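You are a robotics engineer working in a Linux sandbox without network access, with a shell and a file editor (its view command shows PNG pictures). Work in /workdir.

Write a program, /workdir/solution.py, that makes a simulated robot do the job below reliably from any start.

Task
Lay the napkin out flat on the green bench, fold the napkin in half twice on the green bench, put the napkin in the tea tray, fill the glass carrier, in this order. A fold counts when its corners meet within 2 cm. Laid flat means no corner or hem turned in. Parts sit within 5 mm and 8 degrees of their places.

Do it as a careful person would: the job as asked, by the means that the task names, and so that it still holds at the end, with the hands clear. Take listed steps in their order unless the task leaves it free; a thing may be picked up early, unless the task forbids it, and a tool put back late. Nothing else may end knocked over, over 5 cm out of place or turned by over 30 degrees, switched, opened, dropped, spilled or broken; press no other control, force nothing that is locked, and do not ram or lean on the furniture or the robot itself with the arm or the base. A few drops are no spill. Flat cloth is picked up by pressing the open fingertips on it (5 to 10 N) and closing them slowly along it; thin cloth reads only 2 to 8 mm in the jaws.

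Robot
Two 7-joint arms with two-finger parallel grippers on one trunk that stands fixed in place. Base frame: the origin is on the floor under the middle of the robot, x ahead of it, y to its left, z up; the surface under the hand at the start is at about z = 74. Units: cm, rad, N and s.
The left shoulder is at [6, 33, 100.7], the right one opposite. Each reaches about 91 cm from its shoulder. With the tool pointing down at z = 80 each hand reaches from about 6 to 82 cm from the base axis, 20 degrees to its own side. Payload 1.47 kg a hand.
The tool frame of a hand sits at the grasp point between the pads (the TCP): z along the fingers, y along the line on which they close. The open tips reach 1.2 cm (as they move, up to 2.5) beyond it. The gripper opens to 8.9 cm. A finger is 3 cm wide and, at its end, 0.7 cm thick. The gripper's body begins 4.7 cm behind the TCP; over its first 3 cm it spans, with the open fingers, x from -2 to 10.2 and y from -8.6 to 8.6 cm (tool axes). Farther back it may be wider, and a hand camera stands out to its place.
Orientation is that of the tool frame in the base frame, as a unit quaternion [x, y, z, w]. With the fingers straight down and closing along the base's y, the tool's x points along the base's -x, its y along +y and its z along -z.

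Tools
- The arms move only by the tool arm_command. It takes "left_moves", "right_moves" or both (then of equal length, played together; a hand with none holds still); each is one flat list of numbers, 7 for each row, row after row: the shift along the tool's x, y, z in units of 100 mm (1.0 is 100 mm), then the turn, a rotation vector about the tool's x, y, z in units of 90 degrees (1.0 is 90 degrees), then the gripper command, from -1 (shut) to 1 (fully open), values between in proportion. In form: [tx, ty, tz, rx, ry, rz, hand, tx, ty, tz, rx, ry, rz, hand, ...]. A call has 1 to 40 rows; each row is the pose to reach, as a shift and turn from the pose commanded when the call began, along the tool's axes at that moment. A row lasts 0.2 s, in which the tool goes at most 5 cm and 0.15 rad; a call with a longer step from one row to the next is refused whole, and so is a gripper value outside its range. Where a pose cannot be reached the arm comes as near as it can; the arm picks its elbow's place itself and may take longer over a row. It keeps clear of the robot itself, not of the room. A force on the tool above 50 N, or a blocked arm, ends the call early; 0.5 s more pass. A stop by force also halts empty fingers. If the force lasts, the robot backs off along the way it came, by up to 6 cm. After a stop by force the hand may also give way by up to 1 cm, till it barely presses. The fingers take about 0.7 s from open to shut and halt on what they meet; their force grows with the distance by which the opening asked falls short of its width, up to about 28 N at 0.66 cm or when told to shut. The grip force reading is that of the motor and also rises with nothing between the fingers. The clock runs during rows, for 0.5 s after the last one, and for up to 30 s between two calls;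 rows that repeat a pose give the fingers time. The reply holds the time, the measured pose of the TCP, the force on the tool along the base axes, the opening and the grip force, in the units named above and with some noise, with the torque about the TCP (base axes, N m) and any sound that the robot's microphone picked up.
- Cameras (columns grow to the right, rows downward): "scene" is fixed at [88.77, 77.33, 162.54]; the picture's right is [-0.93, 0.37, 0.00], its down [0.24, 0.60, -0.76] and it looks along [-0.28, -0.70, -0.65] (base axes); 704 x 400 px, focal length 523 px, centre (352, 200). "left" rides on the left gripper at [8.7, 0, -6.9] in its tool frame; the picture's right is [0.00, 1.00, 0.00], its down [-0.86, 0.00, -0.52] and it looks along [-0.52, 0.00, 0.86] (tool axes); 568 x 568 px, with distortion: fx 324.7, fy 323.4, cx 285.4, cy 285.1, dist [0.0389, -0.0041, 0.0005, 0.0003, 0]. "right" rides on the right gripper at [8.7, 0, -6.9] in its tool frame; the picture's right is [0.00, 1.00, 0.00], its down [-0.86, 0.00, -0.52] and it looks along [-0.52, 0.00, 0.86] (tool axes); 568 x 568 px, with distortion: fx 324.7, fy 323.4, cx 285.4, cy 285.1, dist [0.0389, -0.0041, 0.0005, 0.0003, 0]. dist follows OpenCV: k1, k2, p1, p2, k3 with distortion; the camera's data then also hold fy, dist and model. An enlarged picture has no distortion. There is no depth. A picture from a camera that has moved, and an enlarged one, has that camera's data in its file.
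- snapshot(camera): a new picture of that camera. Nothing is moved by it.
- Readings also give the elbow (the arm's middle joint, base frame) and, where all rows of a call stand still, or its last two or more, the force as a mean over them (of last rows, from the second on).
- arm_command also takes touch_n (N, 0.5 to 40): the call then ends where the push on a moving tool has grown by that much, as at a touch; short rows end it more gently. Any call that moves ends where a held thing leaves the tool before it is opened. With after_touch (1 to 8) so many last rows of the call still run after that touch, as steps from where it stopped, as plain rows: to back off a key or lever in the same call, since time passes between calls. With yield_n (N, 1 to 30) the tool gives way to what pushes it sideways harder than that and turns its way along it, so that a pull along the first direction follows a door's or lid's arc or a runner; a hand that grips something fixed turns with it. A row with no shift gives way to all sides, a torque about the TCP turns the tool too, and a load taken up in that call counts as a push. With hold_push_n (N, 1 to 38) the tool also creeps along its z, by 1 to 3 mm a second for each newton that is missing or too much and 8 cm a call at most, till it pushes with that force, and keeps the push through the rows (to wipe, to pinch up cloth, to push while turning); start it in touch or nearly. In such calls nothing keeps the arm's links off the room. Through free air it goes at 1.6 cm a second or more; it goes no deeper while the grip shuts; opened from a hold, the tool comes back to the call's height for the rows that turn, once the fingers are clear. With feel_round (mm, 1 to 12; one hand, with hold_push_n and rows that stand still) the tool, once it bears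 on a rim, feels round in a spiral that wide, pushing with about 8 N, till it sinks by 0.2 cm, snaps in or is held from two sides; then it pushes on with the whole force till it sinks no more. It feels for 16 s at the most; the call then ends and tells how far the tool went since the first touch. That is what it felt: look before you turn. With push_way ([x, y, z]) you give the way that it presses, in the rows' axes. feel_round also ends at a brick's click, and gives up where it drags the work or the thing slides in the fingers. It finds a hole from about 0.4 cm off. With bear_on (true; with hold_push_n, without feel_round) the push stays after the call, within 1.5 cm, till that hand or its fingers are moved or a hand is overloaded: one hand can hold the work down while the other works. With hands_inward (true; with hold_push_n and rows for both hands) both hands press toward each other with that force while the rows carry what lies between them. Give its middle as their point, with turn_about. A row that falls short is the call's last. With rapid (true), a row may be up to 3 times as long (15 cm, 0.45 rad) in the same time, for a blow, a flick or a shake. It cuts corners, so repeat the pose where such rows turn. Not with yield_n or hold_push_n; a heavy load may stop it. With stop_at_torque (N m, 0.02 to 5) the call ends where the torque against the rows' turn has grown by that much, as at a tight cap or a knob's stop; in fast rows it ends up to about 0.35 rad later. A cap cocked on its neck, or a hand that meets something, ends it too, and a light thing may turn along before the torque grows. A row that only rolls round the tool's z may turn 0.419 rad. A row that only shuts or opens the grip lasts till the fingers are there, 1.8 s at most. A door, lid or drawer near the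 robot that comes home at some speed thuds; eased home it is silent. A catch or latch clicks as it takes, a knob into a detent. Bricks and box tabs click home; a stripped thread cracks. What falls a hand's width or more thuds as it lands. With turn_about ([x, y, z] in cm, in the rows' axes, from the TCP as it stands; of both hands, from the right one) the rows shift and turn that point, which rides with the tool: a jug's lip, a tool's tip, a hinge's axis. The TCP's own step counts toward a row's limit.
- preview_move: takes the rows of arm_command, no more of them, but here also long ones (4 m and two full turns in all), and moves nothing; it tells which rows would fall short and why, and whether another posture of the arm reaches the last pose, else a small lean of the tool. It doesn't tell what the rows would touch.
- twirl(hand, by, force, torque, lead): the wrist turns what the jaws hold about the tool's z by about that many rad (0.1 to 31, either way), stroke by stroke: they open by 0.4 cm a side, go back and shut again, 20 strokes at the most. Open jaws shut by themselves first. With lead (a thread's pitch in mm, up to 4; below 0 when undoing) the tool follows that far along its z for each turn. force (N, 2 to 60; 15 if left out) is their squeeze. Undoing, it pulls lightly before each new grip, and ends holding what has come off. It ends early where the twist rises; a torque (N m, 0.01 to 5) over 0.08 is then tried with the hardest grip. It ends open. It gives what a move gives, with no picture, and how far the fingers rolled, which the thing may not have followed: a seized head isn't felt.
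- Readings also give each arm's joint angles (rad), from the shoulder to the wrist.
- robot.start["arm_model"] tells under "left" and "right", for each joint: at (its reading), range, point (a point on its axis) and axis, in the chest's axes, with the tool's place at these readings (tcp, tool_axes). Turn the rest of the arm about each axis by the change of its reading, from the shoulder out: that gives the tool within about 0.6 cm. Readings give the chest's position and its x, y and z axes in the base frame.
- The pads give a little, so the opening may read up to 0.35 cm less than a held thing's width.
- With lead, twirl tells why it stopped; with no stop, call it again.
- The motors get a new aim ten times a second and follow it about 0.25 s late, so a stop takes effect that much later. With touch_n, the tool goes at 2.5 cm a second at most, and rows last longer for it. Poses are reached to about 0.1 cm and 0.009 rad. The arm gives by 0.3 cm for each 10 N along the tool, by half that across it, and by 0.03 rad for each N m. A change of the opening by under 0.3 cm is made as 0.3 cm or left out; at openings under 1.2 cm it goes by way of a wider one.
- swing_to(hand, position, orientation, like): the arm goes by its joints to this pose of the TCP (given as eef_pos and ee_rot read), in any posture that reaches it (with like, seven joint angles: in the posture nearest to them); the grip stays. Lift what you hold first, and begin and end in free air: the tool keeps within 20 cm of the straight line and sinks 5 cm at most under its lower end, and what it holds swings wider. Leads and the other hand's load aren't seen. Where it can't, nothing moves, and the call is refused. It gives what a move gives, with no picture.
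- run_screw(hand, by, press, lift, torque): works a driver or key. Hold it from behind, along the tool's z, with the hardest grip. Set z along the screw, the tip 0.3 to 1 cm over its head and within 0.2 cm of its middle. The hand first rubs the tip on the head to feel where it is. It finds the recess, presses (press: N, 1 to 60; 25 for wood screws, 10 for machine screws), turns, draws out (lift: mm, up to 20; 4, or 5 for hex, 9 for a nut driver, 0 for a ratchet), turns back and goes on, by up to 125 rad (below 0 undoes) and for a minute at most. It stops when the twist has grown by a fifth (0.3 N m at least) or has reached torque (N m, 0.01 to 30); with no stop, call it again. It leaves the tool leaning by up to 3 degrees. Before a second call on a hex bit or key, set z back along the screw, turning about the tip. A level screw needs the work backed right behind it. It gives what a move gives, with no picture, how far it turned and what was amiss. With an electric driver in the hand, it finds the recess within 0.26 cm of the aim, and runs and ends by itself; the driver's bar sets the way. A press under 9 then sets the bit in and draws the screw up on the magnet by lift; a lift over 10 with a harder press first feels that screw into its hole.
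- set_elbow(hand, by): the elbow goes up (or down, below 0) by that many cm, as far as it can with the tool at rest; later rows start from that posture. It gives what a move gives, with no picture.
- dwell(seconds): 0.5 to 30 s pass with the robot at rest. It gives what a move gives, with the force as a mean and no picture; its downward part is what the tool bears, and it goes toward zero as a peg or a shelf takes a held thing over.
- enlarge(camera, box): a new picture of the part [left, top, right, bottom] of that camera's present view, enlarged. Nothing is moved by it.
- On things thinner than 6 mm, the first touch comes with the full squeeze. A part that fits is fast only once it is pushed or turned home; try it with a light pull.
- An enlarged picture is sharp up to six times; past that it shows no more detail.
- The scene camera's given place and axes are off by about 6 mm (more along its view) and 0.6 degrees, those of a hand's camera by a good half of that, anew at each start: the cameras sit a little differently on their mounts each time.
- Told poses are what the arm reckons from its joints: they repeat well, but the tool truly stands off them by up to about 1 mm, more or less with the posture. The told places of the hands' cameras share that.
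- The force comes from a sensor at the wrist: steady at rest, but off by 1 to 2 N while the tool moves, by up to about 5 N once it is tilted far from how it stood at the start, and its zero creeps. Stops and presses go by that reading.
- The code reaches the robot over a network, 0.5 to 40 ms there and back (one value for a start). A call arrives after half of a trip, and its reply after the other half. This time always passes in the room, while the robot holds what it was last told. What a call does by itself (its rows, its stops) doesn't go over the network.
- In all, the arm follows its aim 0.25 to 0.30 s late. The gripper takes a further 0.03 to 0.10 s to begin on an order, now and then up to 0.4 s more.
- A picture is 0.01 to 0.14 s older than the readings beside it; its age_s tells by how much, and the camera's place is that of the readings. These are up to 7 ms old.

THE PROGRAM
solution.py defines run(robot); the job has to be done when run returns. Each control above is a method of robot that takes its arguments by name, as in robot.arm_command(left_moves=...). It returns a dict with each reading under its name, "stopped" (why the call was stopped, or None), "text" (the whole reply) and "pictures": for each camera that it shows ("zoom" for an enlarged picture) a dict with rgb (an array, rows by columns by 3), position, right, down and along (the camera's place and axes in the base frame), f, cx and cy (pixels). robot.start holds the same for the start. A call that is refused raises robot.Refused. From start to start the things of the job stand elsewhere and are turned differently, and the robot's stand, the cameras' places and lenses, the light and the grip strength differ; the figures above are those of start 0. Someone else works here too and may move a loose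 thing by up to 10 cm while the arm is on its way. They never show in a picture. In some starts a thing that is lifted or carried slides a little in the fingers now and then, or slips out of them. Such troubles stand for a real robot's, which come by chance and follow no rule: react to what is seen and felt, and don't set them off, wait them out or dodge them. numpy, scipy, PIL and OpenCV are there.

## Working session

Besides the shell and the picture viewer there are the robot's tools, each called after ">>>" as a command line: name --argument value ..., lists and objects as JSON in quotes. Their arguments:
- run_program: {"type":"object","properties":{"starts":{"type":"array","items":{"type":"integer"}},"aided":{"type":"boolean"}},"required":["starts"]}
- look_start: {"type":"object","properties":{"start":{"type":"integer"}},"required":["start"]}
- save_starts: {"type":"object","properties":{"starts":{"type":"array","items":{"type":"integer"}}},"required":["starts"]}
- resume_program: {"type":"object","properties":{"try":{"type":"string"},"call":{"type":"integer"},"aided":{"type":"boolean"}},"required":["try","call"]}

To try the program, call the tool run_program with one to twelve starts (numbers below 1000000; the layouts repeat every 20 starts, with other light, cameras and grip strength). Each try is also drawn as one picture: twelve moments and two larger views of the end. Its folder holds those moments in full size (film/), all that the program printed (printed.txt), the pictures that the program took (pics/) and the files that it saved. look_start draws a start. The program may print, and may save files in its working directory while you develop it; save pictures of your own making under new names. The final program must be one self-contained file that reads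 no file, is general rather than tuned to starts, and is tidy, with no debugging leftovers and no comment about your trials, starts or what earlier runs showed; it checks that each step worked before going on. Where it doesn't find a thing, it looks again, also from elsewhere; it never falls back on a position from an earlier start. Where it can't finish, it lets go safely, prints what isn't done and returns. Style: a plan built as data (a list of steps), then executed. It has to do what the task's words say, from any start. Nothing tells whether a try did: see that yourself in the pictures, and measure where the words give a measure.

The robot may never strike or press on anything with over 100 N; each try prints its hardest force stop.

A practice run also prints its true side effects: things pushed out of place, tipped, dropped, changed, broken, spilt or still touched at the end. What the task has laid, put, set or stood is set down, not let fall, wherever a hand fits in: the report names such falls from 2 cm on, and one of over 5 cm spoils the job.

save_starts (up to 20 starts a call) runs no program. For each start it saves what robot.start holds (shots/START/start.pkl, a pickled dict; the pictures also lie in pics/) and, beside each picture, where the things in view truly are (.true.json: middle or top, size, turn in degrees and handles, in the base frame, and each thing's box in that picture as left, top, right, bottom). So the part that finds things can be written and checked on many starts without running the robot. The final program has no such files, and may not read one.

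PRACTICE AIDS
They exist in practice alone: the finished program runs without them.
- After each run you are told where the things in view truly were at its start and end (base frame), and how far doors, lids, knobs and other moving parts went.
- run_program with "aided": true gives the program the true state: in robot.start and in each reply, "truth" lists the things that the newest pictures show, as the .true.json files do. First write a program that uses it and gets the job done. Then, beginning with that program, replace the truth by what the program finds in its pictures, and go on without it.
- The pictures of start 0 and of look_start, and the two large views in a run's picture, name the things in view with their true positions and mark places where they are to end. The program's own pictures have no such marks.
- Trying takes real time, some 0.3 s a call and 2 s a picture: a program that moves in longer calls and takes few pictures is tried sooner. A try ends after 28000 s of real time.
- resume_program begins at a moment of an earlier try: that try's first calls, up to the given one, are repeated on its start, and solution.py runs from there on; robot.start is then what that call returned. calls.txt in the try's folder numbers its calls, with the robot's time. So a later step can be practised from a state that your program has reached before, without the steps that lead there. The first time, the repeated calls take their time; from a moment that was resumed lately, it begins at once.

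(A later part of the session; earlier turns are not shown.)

>>> run_program --starts '[153,154,155,156,157,158,159,160,161,162,163,166]' --aided true

```text
start 153: the program ran to its end; ended at 805 s after 434 calls; force stops 0; side effects: none; picture: runs/080_start153/film.png
truly, at the start (base frame, cm): napkin middle [42.0, -15.0, 76.1], its own corners [[43.4, -13.5, 74.1], [32.5, -20.2, 74.6], [36.4, -12.5, 75.2], [43.2, -17.6, 78.9]], 17% lying open; green bench top [59.8, -14.8, 74.0], turned -90.0 degrees; tea tray top [43.1, -46.6, 74.4], turned -99.0 degrees; glass carrier middle [52.6, 16.4, 80.7], turned -96.0 degrees; chai glass middle [28.5, 8.1, 78.0], turned -87.0 degrees; chai glass middle [29.8, 20.0, 78.0], turned -80.0 degrees; chai glass middle [38.3, 7.4, 78.0], turned -81.0 degrees; chai glass middle [38.8, 18.1, 78.0], turned -85.0 degrees; tea tray middle [43.1, -46.6, 75.1], turned -99.0 degrees
truly, at the end (base frame, cm): napkin middle [46.0, -12.6, 74.5], its own corners [[64.3, 1.6, 76.1], [57.1, -29.4, 75.4], [29.3, -25.4, 74.1], [32.1, 3.6, 74.1]], 83% lying open; green bench top [59.8, -14.8, 74.0], turned -90.0 degrees; tea tray top [43.1, -46.6, 74.4], turned -99.0 degrees; glass carrier middle [52.6, 16.4, 80.7], turned -96.0 degrees; chai glass middle [44.6, 43.8, 78.0], turned -87.0 degrees; chai glass middle [29.8, 20.0, 78.0], turned -80.0 degrees; chai glass middle [46.1, 31.5, 78.0], turned -81.0 degrees; chai glass middle [38.8, 18.1, 78.0], turned -85.0 degrees

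start 154: the program ran to its end; ended at 812 s after 445 calls; force stops 0; side effects: none; picture: runs/080_start154/film.png
truly, at the start (base frame, cm): napkin middle [42.0, -30.0, 76.1], its own corners [[43.4, -28.5, 74.1], [32.5, -35.2, 74.6], [36.4, -27.5, 75.2], [43.2, -32.6, 78.9]], 17% lying open; green bench top [59.8, -29.8, 74.0], turned -90.0 degrees; tea tray top [43.8, -59.8, 74.4], turned -76.0 degrees; glass carrier middle [52.4, -0.7, 80.7], turned -105.0 degrees; chai glass middle [29.4, -7.1, 78.0], turned -82.0 degrees; chai glass middle [30.0, 5.5, 78.0], turned -89.0 degrees; chai glass middle [37.0, -5.5, 78.0], turned -87.0 degrees; chai glass middle [39.3, 4.5, 78.0], turned -74.0 degrees; tea tray middle [43.8, -59.8, 75.1], turned -76.0 degrees
truly, at the end (base frame, cm): napkin middle [50.0, -25.8, 74.2], its own corners [[31.9, -9.3, 74.1], [36.9, -33.4, 74.3], [66.4, -41.8, 74.1], [65.1, -10.0, 75.0]], 91% lying open; green bench top [59.8, -29.8, 74.0], turned -90.0 degrees; tea tray top [43.8, -59.8, 74.4], turned -76.0 degrees; glass carrier middle [52.4, -0.7, 80.7], turned -105.0 degrees; chai glass middle [49.2, 25.2, 78.0], turned -87.0 degrees; chai glass middle [30.0, 5.5, 78.0], turned -89.0 degrees; chai glass middle [44.9, 14.7, 78.0], turned -86.0 degrees; chai glass middle [39.3, 4.5, 78.0], turned -74.0 degrees

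start 155: the program ran to its end; ended at 812 s after 449 calls; force stops 0; side effects: none; picture: runs/080_start155/film.png
truly, at the start (base frame, cm): napkin middle [47.0, -15.0, 76.1], its own corners [[48.4, -13.5, 74.1], [37.5, -20.2, 74.6], [41.4, -12.5, 75.2], [48.2, -17.6, 78.9]], 17% lying open; green bench top [64.8, -14.8, 74.0], turned -90.0 degrees; tea tray top [45.1, -46.8, 74.4], turned -100.0 degrees; glass carrier middle [55.8, 14.2, 80.7], turned -119.0 degrees; chai glass middle [31.6, 7.4, 78.0], turned -93.0 degrees; chai glass middle [30.9, 20.2, 78.0], turned -88.0 degrees; chai glass middle [41.6, 9.6, 78.0], turned -94.0 degrees; chai glass middle [40.4, 18.2, 78.0], turned -89.0 degrees; tea tray middle [45.1, -46.8, 75.1], turned -100.0 degrees
truly, at the end (base frame, cm): napkin middle [50.4, -14.6, 74.2], its own corners [[34.2, -32.2, 74.1], [33.9, 0.1, 74.3], [66.6, 2.4, 74.1], [66.0, -30.0, 74.1]], 95% lying open; green bench top [64.8, -14.8, 74.0], turned -90.0 degrees; tea tray top [45.1, -46.8, 74.4], turned -100.0 degrees; glass carrier middle [55.8, 14.2, 80.7], turned -119.0 degrees; chai glass middle [47.7, 29.2, 78.0], turned -92.0 degrees; chai glass middle [30.9, 20.2, 78.0], turned -88.0 degrees; chai glass middle [58.8, 33.5, 78.0], turned -89.0 degrees; chai glass middle [40.4, 18.2, 78.0], turned -89.0 degrees; tea tray middle [45.1, -46.8, 75.1], turned -100.0 degrees

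start 156: the program ran to its end; ended at 814 s after 452 calls; force stops 1, the hardest at 50 N; side effects: none; picture: runs/080_start156/film.png
truly, at the start (base frame, cm): napkin middle [52.0, -15.0, 76.1], its own corners [[53.4, -13.5, 74.1], [42.5, -20.2, 74.6], [46.4, -12.5, 75.2], [53.2, -17.6, 78.9]], 17% lying open; green bench top [69.8, -14.8, 74.0], turned -90.0 degrees; tea tray top [55.4, -45.1, 74.4], turned -99.0 degrees; glass carrier middle [61.9, 11.5, 80.7], turned -93.0 degrees; chai glass middle [37.0, 8.6, 78.0], turned -109.0 degrees; chai glass middle [38.1, 18.2, 78.0], turned -80.0 degrees; chai glass middle [48.5, 8.9, 78.0], turned -88.0 degrees; chai glass middle [46.4, 18.3, 78.0], turned -89.0 degrees; tea tray middle [55.4, -45.1, 75.1], turned -99.0 degrees
truly, at the end (base frame, cm): napkin middle [47.2, -14.1, 74.4], its own corners [[29.2, 1.9, 74.0], [34.6, -17.8, 74.1], [64.3, -29.1, 74.1], [61.2, -0.3, 75.0]], 72% lying open; green bench top [69.8, -14.8, 74.0], turned -90.0 degrees; tea tray top [55.3, -45.5, 74.4], turned -100.0 degrees; glass carrier middle [61.9, 11.5, 80.7], turned -93.0 degrees; chai glass middle [49.0, 28.7, 78.0], turned -110.0 degrees; chai glass middle [38.1, 18.2, 78.0], turned -80.0 degrees; chai glass middle [60.4, 26.9, 78.0], turned -88.0 degrees; chai glass middle [46.4, 18.3, 78.0], turned -89.0 degrees

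start 157: the program ran to its end; ended at 903 s after 511 calls; force stops 0; side effects: none; picture: runs/080_start157/film.png
truly, at the start (base frame, cm): napkin middle [47.0, -15.0, 76.1], its own corners [[48.4, -13.5, 74.1], [37.5, -20.2, 74.6], [41.4, -12.5, 75.2], [48.2, -17.6, 78.9]], 17% lying open; green bench top [64.8, -14.8, 74.0], turned -90.0 degrees; tea tray top [47.5, -45.7, 74.4], turned -113.0 degrees; glass carrier middle [53.5, 11.9, 80.7], turned -92.0 degrees; chai glass middle [32.0, 8.5, 78.0], turned -93.0 degrees; chai glass middle [31.6, 19.5, 78.0], turned -90.0 degrees; chai glass middle [40.4, 7.6, 78.0], turned -89.0 degrees; chai glass middle [41.7, 19.9, 78.0], turned -86.0 degrees; tea tray middle [47.5, -45.7, 75.1], turned -113.0 degrees
truly, at the end (base frame, cm): napkin middle [41.3, -11.7, 74.4], its own corners [[51.7, -5.2, 74.3], [48.6, -4.1, 75.1], [46.4, -2.3, 74.1], [50.2, -4.2, 74.1]], 28% lying open; green bench top [64.8, -14.8, 74.0], turned -90.0 degrees; tea tray top [47.5, -45.7, 74.4], turned -113.0 degrees; glass carrier middle [53.9, 14.1, 80.7], turned -92.0 degrees; chai glass middle [46.1, 38.3, 78.0], turned -92.0 degrees; chai glass middle [50.6, 27.6, 78.0], turned -89.0 degrees; chai glass middle [41.7, 19.9, 78.0], turned -86.0 degrees; tea tray middle [47.5, -45.7, 75.1], turned -113.0 degrees

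start 158: the program ran to its end; ended at 671 s after 360 calls; force stops 0; side effects: none; picture: runs/080_start158/film.png
truly, at the start (base frame, cm): napkin middle [52.0, -15.0, 76.1], its own corners [[53.4, -13.5, 74.1], [42.5, -20.2, 74.6], [46.4, -12.5, 75.2], [53.2, -17.6, 78.9]], 17% lying open; green bench top [69.8, -14.8, 74.0], turned -90.0 degrees; tea tray top [52.8, -47.9, 74.4], turned -101.0 degrees; glass carrier middle [62.5, 12.2, 80.7], turned -101.0 degrees; chai glass middle [38.7, 6.3, 78.0], turned -82.0 degrees; chai glass middle [39.3, 18.6, 78.0], turned -105.0 degrees; chai glass middle [46.6, 8.8, 78.0], turned -81.0 degrees; chai glass middle [50.1, 19.2, 78.0], turned -84.0 degrees; tea tray middle [52.8, -47.9, 75.1], turned -101.0 degrees
truly, at the end (base frame, cm): napkin middle [42.2, -15.2, 74.3], its own corners [[50.9, -6.5, 74.1], [51.4, -8.3, 74.8], [51.7, -9.9, 74.6], [48.6, -6.8, 74.1]], 28% lying open; green bench top [69.8, -14.8, 74.0], turned -90.0 degrees; tea tray top [52.8, -47.9, 74.4], turned -101.0 degrees; glass carrier middle [62.4, 12.9, 80.7], turned -99.0 degrees; chai glass middle [47.2, 30.2, 78.0], turned -85.0 degrees; chai glass middle [39.3, 18.6, 78.0], turned -105.0 degrees; chai glass middle [58.6, 28.8, 78.0], turned -82.0 degrees; chai glass middle [50.1, 19.2, 78.0], turned -84.0 degrees; tea tray middle [52.8, -47.9, 75.1], turned -101.0 degrees

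start 159: the program ran to its end; ended at 825 s after 456 calls; force stops 1, the hardest at 50 N; side effects: none; picture: runs/080_start159/film.png
truly, at the start (base frame, cm): napkin middle [47.0, -30.0, 76.1], its own corners [[48.4, -28.6, 74.1], [37.5, -35.2, 74.6], [41.4, -27.6, 75.2], [48.2, -32.6, 78.9]], 17% lying open; green bench top [64.8, -29.8, 74.0], turned -90.0 degrees; tea tray top [47.9, -64.7, 74.4], turned -86.0 degrees; glass carrier middle [54.7, -3.3, 80.7], turned -78.0 degrees; chai glass middle [31.9, -6.6, 78.0], turned -82.0 degrees; chai glass middle [31.7, 4.0, 78.0], turned -64.0 degrees; chai glass middle [41.0, -8.7, 78.0], turned -113.0 degrees; chai glass middle [40.1, 0.1, 78.0], turned -88.0 degrees; tea tray middle [47.9, -64.7, 75.1], turned -86.0 degrees
truly, at the end (base frame, cm): napkin middle [46.5, -29.8, 74.2], its own corners [[62.1, -11.8, 74.1], [31.2, -15.3, 74.1], [31.2, -47.6, 74.1], [59.7, -42.6, 74.1]], 93% lying open; green bench top [64.8, -29.8, 74.0], turned -90.0 degrees; tea tray top [47.9, -64.7, 74.4], turned -86.0 degrees; glass carrier middle [60.2, -4.4, 80.7], turned -78.0 degrees; chai glass middle [43.9, 17.2, 78.0], turned -83.0 degrees; chai glass middle [31.7, 4.0, 78.0], turned -64.0 degrees; chai glass middle [48.9, 7.2, 78.0], turned -113.0 degrees; chai glass middle [40.1, 0.1, 78.0], turned -88.0 degrees

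start 160: the program ran to its end; ended at 857 s after 453 calls; force stops 0; side effects: none; picture: runs/080_start160/film.png
truly, at the start (base frame, cm): napkin middle [52.0, -20.0, 76.1], its own corners [[53.4, -18.5, 74.1], [42.5, -25.2, 74.6], [46.4, -17.5, 75.2], [53.2, -22.6, 78.9]], 17% lying open; green bench top [69.8, -19.8, 74.0], turned -90.0 degrees; tea tray top [52.7, -52.9, 74.4], turned -117.0 degrees; glass carrier middle [59.7, 10.3, 80.7], turned -94.0 degrees; chai glass middle [37.0, 4.2, 78.0], turned -87.0 degrees; chai glass middle [38.1, 15.0, 78.0], turned -108.0 degrees; chai glass middle [46.2, 1.4, 78.0], turned -57.0 degrees; chai glass middle [46.2, 10.1, 78.0], turned -86.0 degrees
truly, at the end (base frame, cm): napkin middle [41.1, -16.7, 74.4], its own corners [[45.5, -5.3, 74.3], [48.3, -8.2, 74.1], [50.1, -9.4, 74.1], [48.5, -8.9, 74.4]], 29% lying open; green bench top [69.8, -19.8, 74.0], turned -90.0 degrees; tea tray top [52.7, -52.9, 74.4], turned -117.0 degrees; glass carrier middle [59.7, 10.3, 80.7], turned -94.0 degrees; chai glass middle [57.3, 26.1, 78.0], turned -90.0 degrees; chai glass middle [38.1, 15.0, 78.0], turned -108.0 degrees; chai glass middle [46.4, 23.4, 78.0], turned -57.0 degrees; chai glass middle [46.2, 10.1, 78.0], turned -86.0 degrees; tea tray middle [52.7, -52.9, 75.1], turned -117.0 degrees

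start 161: the program ran to its end; ended at 804 s after 455 calls; force stops 0; side effects: none; picture: runs/080_start161/film.png
truly, at the start (base frame, cm): napkin middle [52.0, -15.0, 76.1], its own corners [[53.4, -13.5, 74.1], [42.5, -20.2, 74.6], [46.4, -12.5, 75.2], [53.2, -17.6, 78.9]], 17% lying open; green bench top [69.8, -14.8, 74.0], turned -90.0 degrees; tea tray top [53.5, -45.5, 74.4], turned -85.0 degrees; glass carrier middle [61.2, 14.4, 80.7], turned -88.0 degrees; chai glass middle [36.7, 6.4, 78.0], turned -109.0 degrees; chai glass middle [37.9, 19.6, 78.0], turned -96.0 degrees; chai glass middle [45.9, 8.9, 78.0], turned -102.0 degrees; chai glass middle [48.3, 19.3, 78.0], turned -81.0 degrees; tea tray middle [53.5, -45.5, 75.1], turned -85.0 degrees
truly, at the end (base frame, cm): napkin middle [45.3, -12.5, 74.6], its own corners [[63.5, -27.1, 74.1], [51.5, -2.2, 75.5], [29.5, 1.5, 74.3], [32.2, -28.9, 74.7]], 78% lying open; green bench top [69.8, -14.8, 74.0], turned -90.0 degrees; tea tray top [52.8, -47.3, 74.4], turned -88.0 degrees; glass carrier middle [61.2, 14.4, 80.7], turned -88.0 degrees; chai glass middle [45.8, 36.5, 78.0], turned -104.0 degrees; chai glass middle [37.9, 19.6, 78.0], turned -96.0 degrees; chai glass middle [53.8, 29.1, 78.0], turned -102.0 degrees; chai glass middle [48.3, 19.3, 78.0], turned -81.0 degrees

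start 162: the program ran to its end; ended at 681 s after 364 calls; force stops 0; side effects: none; picture: runs/080_start162/film.png
truly, at the start (base frame, cm): napkin middle [47.0, -15.0, 76.1], its own corners [[48.4, -13.5, 74.1], [37.5, -20.2, 74.6], [41.4, -12.5, 75.2], [48.2, -17.6, 78.9]], 17% lying open; green bench top [64.8, -14.8, 74.0], turned -90.0 degrees; tea tray top [45.1, -46.6, 74.4], turned -67.0 degrees; glass carrier middle [56.8, 14.6, 80.7], turned -85.0 degrees; chai glass middle [32.3, 6.2, 78.0], turned -96.0 degrees; chai glass middle [34.0, 17.1, 78.0], turned -95.0 degrees; chai glass middle [43.5, 7.2, 78.0], turned -101.0 degrees; chai glass middle [43.8, 18.7, 78.0], turned -74.0 degrees; tea tray middle [45.1, -46.6, 75.1], turned -67.0 degrees; spice box middle [60.6, 29.7, 57.5], turned -90.0 degrees
truly, at the end (base frame, cm): napkin middle [45.3, -46.5, 75.6], its own corners [[49.3, -36.4, 75.1], [47.9, -38.0, 74.7], [51.0, -38.7, 74.5], [48.1, -37.5, 74.8]], 20% lying open; green bench top [64.8, -14.8, 74.0], turned -90.0 degrees; tea tray top [45.1, -46.6, 74.4], turned -67.0 degrees; glass carrier middle [56.8, 14.6, 80.7], turned -85.0 degrees; chai glass middle [46.3, 40.0, 78.0], turned -96.0 degrees; chai glass middle [34.0, 17.1, 78.0], turned -95.0 degrees; chai glass middle [47.5, 29.2, 78.0], turned -101.0 degrees; chai glass middle [43.8, 18.7, 78.0], turned -74.0 degrees; tea tray middle [45.1, -46.6, 75.1], turned -67.0 degrees

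start 163: the program ran to its end; ended at 703 s after 401 calls; force stops 0; side effects: none; picture: runs/080_start163/film.png
truly, at the start (base frame, cm): napkin middle [42.0, -20.0, 76.1], its own corners [[43.4, -18.6, 74.1], [32.5, -25.2, 74.6], [36.4, -17.6, 75.2], [43.2, -22.6, 78.9]], 17% lying open; green bench top [59.8, -19.8, 74.0], turned -90.0 degrees; tea tray top [42.1, -53.7, 74.4], turned -85.0 degrees; glass carrier middle [51.9, 7.2, 80.7], turned -85.0 degrees; chai glass middle [28.6, 3.1, 78.0], turned -90.0 degrees; chai glass middle [27.9, 12.5, 78.0], turned -59.0 degrees; chai glass middle [36.8, 4.5, 78.0], turned -101.0 degrees; chai glass middle [39.4, 14.5, 78.0], turned -96.0 degrees; tea tray middle [42.1, -53.7, 75.1], turned -85.0 degrees
truly, at the end (base frame, cm): napkin middle [41.7, -21.2, 74.4], its own corners [[47.9, -12.3, 74.4], [50.2, -12.8, 74.6], [51.1, -13.9, 74.1], [48.3, -12.8, 74.6]], 27% lying open; green bench top [59.8, -19.8, 74.0], turned -90.0 degrees; tea tray top [42.2, -54.0, 74.4], turned -84.0 degrees; glass carrier middle [51.9, 7.2, 80.7], turned -85.0 degrees; chai glass middle [46.6, 23.0, 78.0], turned -92.0 degrees; chai glass middle [27.9, 12.5, 78.0], turned -59.0 degrees; chai glass middle [58.6, 22.5, 78.0], turned -101.0 degrees; chai glass middle [39.4, 14.5, 78.0], turned -96.0 degrees; tea tray middle [42.2, -54.0, 75.1], turned -84.0 degrees

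start 166: the program ran to its end; ended at 654 s after 348 calls; force stops 0; side effects: none; picture: runs/080_start166/film.png
truly, at the start (base frame, cm): napkin middle [52.0, -30.0, 76.1], its own corners [[53.4, -28.6, 74.1], [42.5, -35.2, 74.6], [46.4, -27.6, 75.2], [53.2, -32.6, 78.9]], 17% lying open; green bench top [69.8, -29.8, 74.0], turned -90.0 degrees; tea tray top [49.8, -63.3, 74.4], turned -68.0 degrees; glass carrier middle [60.7, -3.4, 80.7], turned -80.0 degrees; chai glass middle [38.9, -6.8, 78.0], turned -82.0 degrees; chai glass middle [37.1, 1.5, 78.0], turned -79.0 degrees; chai glass middle [47.6, -5.2, 78.0], turned -92.0 degrees; chai glass middle [47.8, 4.2, 78.0], turned -98.0 degrees; tea tray middle [49.8, -63.3, 75.1], turned -68.0 degrees
truly, at the end (base frame, cm): napkin middle [42.3, -29.3, 74.3], its own corners [[51.4, -20.9, 74.1], [51.0, -22.7, 74.8], [51.5, -23.4, 74.1], [49.7, -21.4, 74.1]], 27% lying open; green bench top [69.8, -29.8, 74.0], turned -90.0 degrees; tea tray top [49.8, -63.3, 74.4], turned -68.0 degrees; glass carrier middle [60.6, -1.4, 80.7], turned -81.0 degrees; chai glass middle [42.9, 15.4, 78.0], turned -81.0 degrees; chai glass middle [37.1, 1.5, 78.0], turned -79.0 degrees; chai glass middle [57.5, 11.2, 78.0], turned -92.0 degrees; chai glass middle [47.8, 4.2, 78.0], turned -98.0 degrees; tea tray middle [49.8, -63.3, 75.1], turned -68.0 degrees
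```

```bash
cd /workdir; sed -n 1,60p dev/s2.py | head -40; python3 dev/s2.py '080*' | cut -c1-1700
```

```text
import sys,re,glob,ast
import numpy as np
for f in sorted(glob.glob('/workdir/runs/'+sys.argv[1]+'/log.txt')):
    out=[]
    for l in open(f):
        w=l.split(); t=w[0]
        if len(w)<2: continue
        if w[1]=='seen': out.append('[%s]'%w[-2])
        elif w[1]=='worst': out.append('e%.1f%s'%(float(w[-2]),'' if w[-1]=='True' else '?'))
        elif w[1]=='weave':
            s='s%.1f'%max(float(x) for x in re.findall(r'-?\d+\.\d*',l.split('corners')[1]))
            if s!=out[-1]: out.append(s)
        elif w[1]=='skew': out.append('k%.1f'%float(w[2]))
        elif w[1]=='REMEDY': out.append({'lay_anew':'','unroll':'UNR','square_up':'SQ','unshear':'SH','draw_aside':'ASIDE','None':''}[w[2]]+('!' if w[3]=='2' else ''))
        elif w[1]=='holds': out.append('%s:%s%s'%(t,w[4],w[3].split('.')[0] if w[3]!='None' else ''))
        elif w[1]=='lifted' and min(ast.literal_eval(l.split('lifted ')[1]) or [1])<=0.1: out.append('miss'+l.split('lifted ')[1].strip().replace(' ',''))
        elif w[1]=='kite': out.append('kite')
        elif w[1]=='DONE': out.append('\n   %s FLAT'%t)
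        elif w[1] in('fold1','fold2','tray') and 'pairs' in l: out.append('%s=%s'%(w[1],l.split('pairs [')[1].split()[1 if w[1]=='fold1' else 2].strip(']')))
        elif w[1] in('UNFOLD','FAIL','MOVED','STEP') and not (w[1]=='MOVED' and int(t)<70): out.append('\n   '+l.strip()[:90]+' ')
        elif w[1]=='!!': out.append('!!')
    print(f.split('/')[-2],re.sub(' +',' ',' '.join(out)).replace('] ',']'))Traceback (most recent call last):
  File "/workdir/dev/s2.py", line 14, in <module>
    elif w[1]=='REMEDY': out.append({'lay_anew':'','unroll':'UNR','square_up':'SQ','unshear':'SH','draw_aside':'ASIDE','None':''}[w[2]]+('!' if w[3]=='2' else ''))
                                    ~~~~~~~~~~~~~~~~~~~~~~~~~~~~~~~~~~~~~~~~~~~~~~~~~~~~~~~~~~~~~~~~~~~~~~~~~~~~~~~~~~~~~~~~~~~~~^^^^^^
KeyError: 'turn_round'
```

```bash
cd /workdir; cat > dev/w8.py <<'E'
import glob,re,ast,sys,numpy as np
np.set_printoptions(precision=1,suppress=True,linewidth=200,floatmode='fixed',sign=' ')
def unit(a): return np.array([np.cos(np.radians(a)),np.sin(np.radians(a))])
norm=lambda v:np.linalg.norm(v,axis=-1)
def C_of(l):
    m=re.search(r'\[\[.*?\]\]',l); return np.array(ast.literal_eval(m.group(0)))
def attempts(pats):
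  out=[]
  for run in sorted(sum([glob.glob('/workdir/runs/'+s) for s in pats],[])):
    a=None; exp={}; bulge=None
    for l in open(run+'/log.txt'):
        w=l.split()
        if len(w)<2: continue
        if w[1]=='EXP': exp={k:float(v) for k,v in re.findall(r'(\w+): (-?[\d.]+)',l) if k!='until'}
        if w[1]=='bulge': bulge=l.split('bulge')[1].strip()
        if w[1]=='FLAT':
            C=C_of(l)[:,:2]; C=C-C.mean(0); o=[(C@v).argmax() for v in ((1,1),(-1,1),(-1,-1),(1,-1))]
            a=dict(run=run[14:].replace('start',''),t=int(w[0]),exp=exp,bulge=bulge,lift=[],shut=[],est={}); out.append(a); continue
        if a is None: continue
        if w[1] in('UNFOLD','FAIL'):
            if w[1]=='FAIL': a['fail']=l.strip()[:60]
            a=None; continue
        if w[1]=='lifted' and 'L' not in a: a['lift'].append(ast.literal_eval(' '.join(w[2:])))
        if w[1]=='hung' and w[2]=='way': way=float(w[3])
        if w[1]=='fold1' and 'pairs' in l and 'L' not in a:
            C1=C_of(l[l.index('call'):])[o]; u=unit(way+180); ax=np.array([u,[-u[1],u[0]]]); a['L'],a['R']=(C1[1]-C1[0])[:2]@ax.T,(C1[2]-C1[3])[:2]@ax.T
        if w[1]=='shut' and 'fold2' not in a: a['shut'].append(ast.literal_eval(l.split('shut')[1].split('call')[0].strip()))
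        if w[1]=='EST': a['est'][w[2]]=float(w[3])
        if w[1]=='hung' and 'L' in a and 'hung' not in a:
            E=C_of(l[l.index('call'):])[o]; v=unit(way+180); u=np.array([v[1],-v[0]]); a['hung']=np.c_[((E-E[0])[:,:2]@u),-(E-E[0])[:,2]][1:]
        if w[1] in('fold2','tray') and 'pairs' in l and w[1] not in a and 'L' in a:
            E=C_of(l[l.index('call'):])[o]
            v=unit(way+180); u=np.array([v[1],-v[0]]); a[w[1]]=((E-E[0])[:,:2]@np.array([u,v]).T)[1:]; a[w[1]+'gap']=norm(E[:,None]-E).max()
  return out
if __name__=='__main__':
  A=attempts(sys.argv[1:])
  print('fold 1')
  for a in sorted(A,key=lambda a:(a['exp'].get('ins'),a['exp'].get('yaw1'))): print(a['run'],a['t'],a['exp'].get('ins'),a['exp'].get('yaw1'),a['bulge'],a['lift'],a.get('L'),a.get('R'),a['est'].get('strip'),a.get('fail',''))
  print('fold 2')
  for a in sorted(A,key=lambda a:(a['exp'].get('alpha'),a['exp'].get('beta'),a['exp'].get('hems'))):
    if 'fold2' in a: print(a['run'],a['t'],*[a['exp'].get(k) for k in('alpha','beta','hems')],'L',a['L'],'R',a['R'],a['shut'],'hung',*a['hung'],'|',*a['fold2'],'%.2f'%a['fold2gap'],a['est'].get('stack'),*(['|',*a['tray'],'%.2f'%a['traygap'],a['est'].get('tray')] if 'tray' in a else []))
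E
python3 dev/w8.py '080*'
```

```text
fold 1
080_153 483 2.1 -5.0 [0.77 -0.5] [2.89 0.46] [[0.17, 0.19], [0.19, 0.19]] [ 0.9  0.0] [ 0.1 -0.2] 0.97 
080_157 805 2.1 -5.0 [-1.21 -0.95] [0.46 0.46] [[0.17, 0.2], [0.2, 0.2]] [-2.0  1.1] [-0.5  0.4] 3.54 
080_158 487 2.1 -5.0 [0.5 -0.61] [2.89 0.46] [[0.2, 0.2]] [ 0.0 -0.6] [-3.7 -0.7] 2.09 
080_163 265 2.1 0.0 [0.55 -0.23] [2.89 0.46] [[0.19, 0.19]] [-2.2  1.2] [ 0.2  1.0] 1.24 
080_163 622 2.1 0.0 [0.77 -0.35] [2.89 0.46] [[0.19, 0.19]] [ 0.3  0.4] [-0.3  0.1] 0.84 
080_155 548 2.1 5.0 [0.28 -0.76] [2.89 0.46] [[0.2, 0.2]] [-0.4  0.9] [-0.0  1.3] 1.03 
080_160 774 2.1 5.0 [0.69 -0.44] [2.89 0.46] [[0.2, 0.2]] [-0.4  3.0] [-0.0  0.5] 1.37 
080_162 258 2.1 5.0 [0.56 -0.22] [2.89 0.46] [[0.2, 0.2]] [-0.4  0.7] [-0.3  0.3] 0.97 
080_166 575 2.6 -5.0 [0.54 -0.72] [2.89 0.46] [[0.2, 0.2]] [ 0.3  0.9] [-0.2  0.6] 0.39 
080_154 188 2.6 0.0 [0.95 -0.55] [2.89 0.46] [[0.19, 0.19]] [ 0.4  0.1] [ 0.2 -0.2] 0.34 
080_160 267 2.6 0.0 [0.74 -0.38] [2.89 0.46] [[0.16, 0.2], [0.23, 0.2]] [ 2.3 -0.3] [ 0.2 -0.4] 2.36 
080_162 581 2.6 0.0 [0.79 -0.45] [2.89 0.46] [[0.2, 0.2]] [-0.2  0.5] [-0.3  0.3] 0.69 
080_166 355 2.6 0.0 [0.4 -0.6] [2.89 0.46] [[0.2, 0.2]] [-0.4  1.1] [-0.1  0.4] 0.92 
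080_156 479 2.6 5.0 [0.66 -0.49] [2.89 0.46] [[0.19, 0.19]] [-1.1  0.7] [-2.6 -0.4] 4.28 
080_158 598 2.6 5.0 [0.4 -0.58] [2.89 0.46] [[0.2, 0.2]] [-0.5  0.6] [-0.9  0.3] 0.72 
080_160 402 2.6 5.0 [0.74 -0.41] [2.89 0.46] [[0.16, 0.2], [0.23, 0.2]] [-0.1  0.4] [ 0.1  0.1] 0.82 
080_161 303 2.6 5.0 [0.78 -0.35] [2.89 0.46] [[0.16, 0.19], [0.24, 0.19]] [-0.9  0.8] [-0.3  0.6] 1.26 
fold 2
080_160 402 0.0 0.0 1.9 L [-0.1  0.4] R [ 0.1  0.1] [[0.52, 0.29], [0.29, 0.23]] hung [-3.0  2.0] [ 0.1  0.2] [ 0.8 -0.5] | [-2.7  3.1] [-1.8  0.6] [-0.2 -1.3] 5.07 4.5
080_154 188 0.0 12.0 1.9 L [ 0.4  0.1] R [ 0.2 -0.2] [[0.3, 0.23]] hung [ 0.5  0.9] [-0.8  0.9] [-1.2  0.3] | [ 0.2  0.6] [-1.0  0.8] [-1.3 -0.6] 1.92 1.67 | [-0.1  1.2] [-1.2  0.8] [-0.5 -0.8] 2.04 2.24
080_162 258 0.0 12.0 1.9 L [-0.4  0.7] R [-0.3  0.3] [[0.24, 0.27]] hung [-0.5  1.7] [-0.6 -0.4] [ 0.6 -0.5] | [-0.6  2.0] [-0.8 -0.8] [ 0.5 -1.7] 3.92 3.39
080_166 355 0.0 12.0 1.9 L [-0.4  1.1] R [-0.1  0.4] [[0.28, 0.28]] hung [-0.7  1.8] [ 0.4  0.2] [ 1.3 -0.3] | [-0.4  1.8] [-0.1 -1.6] [ 1.0 -2.4] 4.45 4.44
080_158 598 0.0 12.0 2.5 L [-0.5  0.6] R [-0.9  0.3] [[0.26, 0.26]] hung [-0.6  1.9] [-3.1  1.7] [-0.6  0.6] | [-0.5  1.8] [-2.8  1.5] [ 0.3 -1.6] 4.41 3.78
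080_153 483 6.0 0.0 2.5 L [ 0.9  0.0] R [ 0.1 -0.2] [[0.29, 0.29]] hung [ 1.3 -0.4] [ 0.4  2.3] [ 3.0  0.2] | [ 0.6  0.2] [-2.8  1.1] [ 0.8 -0.2] 3.86 2.86
080_157 805 6.0 0.0 2.5 L [-2.0  1.1] R [-0.5  0.4] [[0.29, 0.29]] hung [-1.9  1.8] [ 1.8 -0.2] [ 3.5 -0.4] | [-2.2  1.8] [ 1.6 -0.1] [ 3.1 -1.2] 6.04 4.88
080_160 774 6.0 0.0 2.5 L [-0.4  3.0] R [-0.0  0.5] [[0.4, 0.29]] hung [-2.1  2.7] [ 0.3  1.2] [ 2.1  0.6] | [-2.9  3.7] [-0.2  0.7] [ 1.6 -0.5] 6.17 5.24
080_161 303 6.0 0.0 2.5 L [-0.9  0.8] R [-0.3  0.6] [[0.29, 1.04], [0.29, 0.29]] hung [-0.8  1.6] [-0.2  0.1] [ 1.3 -0.1] | [-1.1  1.6] [-1.7 -0.8] [ 1.5 -0.8] 3.58 3.18
080_155 548 6.0 12.0 1.9 L [-0.4  0.9] R [-0.0  1.3] [[0.27, 0.27]] hung [ 0.0  1.5] [-1.1 -1.4] [ 0.4 -0.4] | [-0.0  1.5] [-1.3 -1.4] [ 0.3 -1.6] 3.18 2.9
080_162 581 6.0 12.0 1.9 L [-0.2  0.5] R [-0.3  0.3] [[0.24, 0.32]] hung [ 0.0  0.9] [-1.1  0.4] [-0.4  0.4] | [ 0.4  0.9] [-1.4  0.3] [ 0.3 -0.7] 1.97 1.45 | [ 1.2  1.1] [-0.2 -0.5] [ 2.9 -1.3] 3.18 inf
080_166 575 6.0 12.0 1.9 L [ 0.3  0.9] R [-0.2  0.6] [[0.24, 0.28]] hung [ 0.3  2.1] [-0.8  1.7] [ 0.0  1.4] | [ 0.4  1.8] [-1.3  1.3] [ 0.5 -0.7] 2.69 2.69
080_163 622 6.0 12.0 2.5 L [ 0.3  0.4] R [-0.3  0.1] [[0.29, 0.29]] hung [ 0.2  0.6] [ 3.0  0.8] [ 3.4  0.4] | [-0.4  0.5] [ 1.9  0.0] [ 2.8 -1.1] 3.59 4.71
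```

```bash
cd /workdir; sed -i "s/{'lay_anew':'',/{'lay_anew':'','turn_round':'TURN',/" dev/s2.py; python3 dev/s2.py '080*' | grep -v "MOVED chai" | cut -c1-1800; python3 dev/s2.py '080*' | grep "MOVED chai" | cut -c1-1800
```

```text
080_start153 [[[38.2,]!! [[[28.42,]
 483 FLAT fold1=0.92 fold2=3.86 
 586 UNFOLD stack 597:hem-2 [0.95]625:hem-2 kite [0.46]650:any178 kite [0.43]663:any178 [0.48]693:any-2 [0.66]722:any-2 [0.4]750:any-2 [0.42]778:hem178 [0.83]
 805 FAIL the napkin did not come to lie flat 
080_start154 [[29.44,]!! [[[29.37,]!! [0.17]82:any kite [0.42]100:hem180 miss[0.0][0.42]112:hem180 [0.98]e0.0 SQ [0.99]e0.1 s0.3 k1.3 SH [0.99]e0.1 s0.4 k-0.2 
 188 FLAT fold1=0.46 fold2=1.92 tray=2.04 
 300 UNFOLD stack fold2=2.01 338:hem0 [0.84]368:hem180 [0.96]398:hem180 [0.96]429:hem0 miss[0.19,0.0][0.91]444:hem180 [0.93]474:hem0 [0.93]506:hem0 [0.96]535:hem0 kite [0.39]566:any180 kite [0.4]577:any180 [0.46]602:any0 [0.38]625:hem0 [0.92]650:hem0 [0.91]681:hem180 [0.91]e2.4 UNR [0.87]e2.3 UNR [0.87]e1.1? UNR! 727:hem0 [0.9]e2.5 UNR [0.91]e2.4 UNR [0.85]780:hem0 [0.91]e2.4 UNR 
 812 FAIL the napkin did not come to lie flat 
080_start155 [[[31.5,]!! [[[41.48,]
 85 FAIL a glass slipped from the fingers [[[40.61,]
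 168 FAIL a glass or the carrier has been moved [0.18]212:any kite [0.36]235:hem-2 [0.37]246:hem-2 [0.44]280:any-2 [0.41]308:any-2 [0.41]333:any-2 [0.41]358:hem178 [0.44]368:hem178 kite [0.47]392:hem178 [0.71]419:hem-2 [0.97]e-0.3 TURN 451:hem178 [0.96]480:hem-2 [0.95]e0.7 SQ [0.99]e-0.1 s0.4 k2.1 SH [0.98]e0.0 s0.3 k-0.2 
 548 FLAT fold1=1.36 fold2=3.18 
 621 UNFOLD stack 631:hem-2 [0.79]661:hem178 [0.96]e0.8 TURN 688:hem178 kite [0.56]723:any178 [0.4]754:any178 [0.51]780:hem-2 [0.95]e0.9 TURN 
 812 FAIL the napkin did not come to lie flat 
080_start156 [[[36.92,]!! [[[48.36,]
 479 FLAT fold1=2.6 
 513 UNFOLD strip 513:hem-6 [0.96][0.96]e0.2 SQ [0.99]e1.1 UNR [0.99]e1.1 UNR [0.99]e2.0 UNR! 588:hem-6 [0.96]e0.5 TURN 628:hem174 [0.96]e2.0 UNR [0.93]671:hem-6 miss[0.24,0.0][0.89]689:hem-6 [0.89][0.89]723:hem174 !! kite [0.44]755:hem174 [0.85]782:hem-6 !! [0.72]
 814 FAIL the napkin did not come to lie flat 
080_start157 [[32.19,]!! [[[31.87,]
 92 MOVED glass carrier [53.9, 14.1, 80.7]0 call 43 [0.17]104:any kite [0.41]122:hem176 [0.44]151:hem-4 [0.49]184:any176 miss[0.0,0.32][0.46]200:any176 kite [0.42]212:any-4 kite [0.32]223:any-4 [0.44]250:hem176 [0.49]277:hem-4 [0.75]308:hem176 [0.8]338:hem-4 [0.94]e1.7 TURN 366:hem-4 [0.94]e1.9 TURN 398:hem-4 [0.96]e1.8 UNR [0.96]e1.7 UNR [0.93]e2.1 UNR! 454:hem-4 miss[0.0,0.2][0.88]473:hem-4 [0.96]e1.9 TURN 503:hem176 miss[0.0,0.17][0.95]e1.5 TURN 523:hem176 [0.95]553:hem-4 [0.91]e2.2 UNR [0.93]e2.7 UNR [0.91]606:hem-4 [0.92]e2.6 UNR [0.93]e2.8 UNR [0.91][0.91]664:hem176 [0.83]691:hem-4 !! miss[0.23,0.0][0.8]706:hem-4 [0.82]733:hem-4 [0.96]e0.2 SQ [1.0]e0.0 s0.4 k1.1 SH [1.0]e-0.0 s0.4 k-0.1 
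 805 FLAT fold1=2.3 fold2=6.04
080_start158 [[[38.55,]!! [[[46.47,]
 487 FLAT fold1=3.77 
 527 UNFOLD strip 527:hem0 
 547 MOVED glass carrier [62.4, 12.9, 80.7]0 call 293 [0.96]e0.4 SQ [0.99]e0.2 s0.5 k1.6 SH [0.98]e0.2 s0.4 k0.0 
 598 FLAT fold1=0.98 !! fold2=4.41
080_start159 [[[41.05,]!! [[[31.84,]
 825 FAIL the napkin did not come to lie flat 
080_start160 [[[46.26,]
 267 FLAT fold1=2.35 
 335 UNFOLD strip 335:hem0 [0.97]e0.2 SQ [1.0]e0.1 s0.5 k1.1 SH [0.98]e0.3 s0.5 k-0.2 
 402 FLAT fold1=0.52 fold1=0.66 fold2=5.07 
 538 UNFOLD stack miss[0.0]560:hem0 kite [0.48]593:hem0 [0.5]604:hem0 [0.97]e0.7 TURN 635:hem180 [0.98]e0.8 TURN 666:hem180 miss[0.0,0.16][0.97]e1.2 TURN 691:hem180 [0.97]e1.0 UNR [0.98]e0.8 SQ [1.0]e0.6 s0.6 k1.8 SH [0.99][0.99]e0.4 s0.4 k-0.4 
 774 FLAT fold1=3.03 fold2=6.17
080_start161 [[[36.64,]
 38 FAIL the glass was not gripped [[[33.94,]
 44 FAIL a glass is no longer where it stood [[[45.82,]
 303 FLAT fold1=1.21 fold1=1.63 fold2=3.58 
 429 UNFOLD stack 440:hem0 
 459 MOVED tea tray [52.9, -47.0, 75.1]0 call 255 [0.9]e2.5 TURN 467:hem180 [0.94]e1.0 UNR [0.96]e2.8 UNR [0.89][0.89]523:hem180 !! kite [0.44]552:any180 kite [0.51]563:any180 [0.46]588:any0 [0.65]614:any0 [0.48]640:hem180 [0.5]650:any180 [0.58]677:any0 [0.48]702:hem180 kite [0.36]732:any0 [0.36]758:hem180 [0.37]768:any180 [0.75]794:hem0 [0.78]
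 804 FAIL the napkin did not come to lie flat 
080_start162 [[[43.48,]!! [[[32.22,]
 258 FLAT fold1=0.81 fold2=3.92 
 342 UNFOLD stack 353:hem0 [0.93]e-0.1 SQ [0.99]e-0.1 TURN 406:hem180 !! kite [0.38]434:hem0 [0.48]468:hem0 [0.92]e1.5 TURN 497:hem0 [0.95]e1.4 UNR [0.97]e0.3 SQ [0.99]e0.1 s0.4 k1.9 SH [0.97]e0.1 s0.4 k-0.2 
 581 FLAT fold1=0.54 fold2=1.97 tray=3.18
080_start163 [[36.75,]!! [[[36.91,]
 265 FLAT fold1=2.58 
 306 UNFOLD strip 306:hem0 miss[0.17,0.0][0.49]320:hem180 [0.5]330:hem180 miss[0.0,0.17][0.49]344:hem180 [0.46]370:hem0 !! miss[0.07,0.17][0.45]382:hem0 miss[0.0][0.44]395:hem180 [0.38]424:any0 [0.48]452:hem180 miss[0.0][0.48]464:hem180 [0.93]489:hem0 [0.97]e0.3 TURN 517:hem0 [0.97]e0.6 TURN 534:hem0 [0.92]e1.6 UNR [0.95]e0.4 SQ [0.99]e0.3 s0.3 k1.9 SH [0.98]e0.2 s0.5 k0.0 
 622 FLAT fold1=0.54 fold2=3.59
080_start166 [[36.85,]!! [[[47.42,]
 90 MOVED glass carrier [60.6, -1.4, 80.7]0 call 43 [0.17]101:any kite [0.43]121:hem180 [0.46]151:any180 [0.36]180:hem0 [0.57]210:hem180 [0.96]e1.2 UNR [0.97]e2.0 UNR [0.95]264:hem0 [0.96]e2.1 UNR [0.98]e0.3 SQ [1.0]e0.0 s0.5 k1.2 SH [0.98]e0.2 s0.5 k-0.0 
 355 FLAT fold1=1.24 fold2=4.45 
 431 UNFOLD stack 442:hem0 [0.91]472:hem180 [0.91]e1.7 TURN 504:hem180 [0.97]e0.1 SQ [1.0]e0.1 s0.5 k1.2 SH [0.97]e0.2 s0.5 k-0.6 
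 575 FLAT fold1=1.31 fold2=2.69
 79 MOVED chai glass [44.6, 43.8, 78.0]0 call 38 !! [0.17]96:any kite [0.42]113:any178 kite [0.49]125:any178 [0.38]151:any-2 [0.39]176:any178 [0.9]201:hem-2 [0.91]e0.2? SQ [0.93]e0.0? 237:hem-2 miss[0.12,0.0][0.89]252:hem-2 !! kite [0.44]284:any178 kite [0.39]296:any-2 [0.4]324:hem178 [0.82]350:hem-2 [0.94]e0.7 TURN 379:hem178 miss[0.0,0.24][0.95]e0.1 TURN 400:hem178 [0.95]e1.5 UNR [0.97]e0.0 SQ [1.0]e0.1 s0.5 k1.7 SH [1.0]e0.1 s0.3 k0.2 
 72 MOVED chai glass [40.7, 9.6, 78.0]0 call 36 !! 
 137 MOVED chai glass [58.8, 33.5, 78.0]1 call 71 !! [0.17]152:any miss[0.07]
 96 MOVED chai glass [60.4, 26.9, 78.0]0 call 48 !! [0.17]111:any kite [0.61]129:any174 kite [0.58]141:any174 [0.73]168:hem-6 [0.93]e0.7 TURN 197:hem-6 [0.92]e1.4 TURN 228:hem-6 [0.96]e1.2 TURN 259:hem174 [0.99]e0.4 SQ [1.0]e0.4 s0.5 k1.0 SH [0.98][0.98]e1.0 UNR [0.98]e2.1 UNR [0.94]e0.2? ASIDE [0.97]e0.3? 376:hem-6 [0.96]e1.5 UNR [0.96]e1.5 UNR [0.96]e1.6 UNR! 411:hem-6 [0.96]e0.6 SQ [1.0]e-0.1 s0.4 k0.8 SH [1.0]e-0.1 s0.3 k-0.1 
 73 MOVED chai glass [46.2, 38.5, 78.0]0 call 37 !! 
 91 MOVED chai glass [58.6, 28.8, 78.0]0 call 45 !! [0.17]106:any kite [0.43]122:any180 kite [0.47]133:any180 [0.44]161:hem0 [0.48]189:any180 [0.46]216:hem180 [0.48]226:any0 [0.46]257:hem180 [0.93]e2.5 TURN 284:hem0 [0.96]e0.0 TURN 319:hem0 [0.97]e0.1 TURN 349:hem0 [0.93]385:hem0 miss[0.0,0.17][0.9]401:hem180 [0.93]e2.4 UNR [0.95]e0.4 SQ [0.98]e0.1 ASIDE [0.98]e0.1 s0.4 k1.7 SH [0.99]e-0.0 s0.4 k0.0 
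 75 MOVED chai glass [43.9, 17.2, 78.0]0 call 37 !! [0.17]92:any kite [0.57]111:any180 kite [0.44]124:hem180 [0.98]e2.0 UNR [0.98]e1.7 UNR [0.98]e1.6 UNR! 181:hem180 [0.98]e1.9 UNR [0.98]e1.9 UNR [0.98]e1.9 UNR! 236:hem180 [0.98]e1.9 UNR [0.99]e1.9 UNR [0.98]e1.8 UNR! 288:hem180 [0.97]e1.8 UNR [0.98]e1.7 UNR [0.99]e1.9 UNR! 340:hem0 [0.98]e1.9 UNR [0.99]e1.6 UNR [0.99]e1.8 UNR! 395:hem180 miss[0.2,0.0][0.95]410:hem180 [0.98]e1.8 UNR [0.98]e1.9 UNR [0.98]e1.8 UNR! 463:hem0 [0.97]e1.5 UNR !! [0.98]e1.8 UNR [0.91]e1.5 TURN 519:hem180 !! !! kite [0.2][0.2]556:any kite [0.2]572:any kite [0.25]590:any180 [0.25]596:any180 [0.38]625:any kite [0.28]644:any180 kite [0.37]655:any180 [0.56]681:any0 [0.52]707:hem180 [0.88]734:hem180 [0.88]e2.6 TURN 762:hem180 [0.92]e1.6 TURN 794:hem180 [0.93]e1.6 TURN 
 76 MOVED chai glass [46.4, 23.4, 78.0]0 call 42 !! [[[37.15,]
 105 MOVED chai glass [57.2, 26.1, 78.0]0 call 52 !! [0.17]119:any kite [0.43]138:hem180 [0.44]149:hem180 [0.98]e2.7 TURN 179:hem0 [0.98]e1.2 UNR [1.0]e0.3 SQ [0.99]e0.4 s0.4 k1.2 SH [0.98]e0.3 s0.4 k-0.4 
 93 MOVED chai glass [53.8, 29.1, 78.0]0 call 57 !! [[[33.88,]
 120 MOVED chai glass [45.8, 36.5, 78.0]0 call 67 !! [0.17]134:any kite [0.6]152:any180 kite [0.55]162:any180 [0.96]187:hem0 [0.93]e2.4 TURN 217:hem0 [0.92]e1.0 TURN 234:hem0 [0.97]e0.1 SQ [0.99]e0.1 s0.5 k0.8 SH [0.99]e0.1 s0.4 k-0.5 
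 79 MOVED chai glass [46.3, 40.0, 78.0]0 call 39 !! [0.17]96:any kite [0.46]115:any180 kite [0.48]125:any180 [0.7]150:hem0 [0.96]e-0.2 TURN 178:hem0 [0.95]e1.5 UNR [0.97]e0.2 SQ [0.99]e0.0 s0.4 k0.9 SH [0.98]e-0.1 s0.4 k-0.1 
 73 MOVED chai glass [58.6, 22.5, 78.0]1 call 37 !! [0.17]90:any kite [0.43]110:any180 kite [0.39]121:any180 [0.53]148:hem0 [0.98]e0.6 TURN 176:hem0 [0.96]e0.3 TURN 193:hem0 [0.97]e0.3 SQ [0.99]e0.2 s0.4 k1.2 SH [0.99]e0.2 s0.4 k0.1 
 72 MOVED chai glass [57.5, 11.2, 78.0]0 call 37 !! 
```

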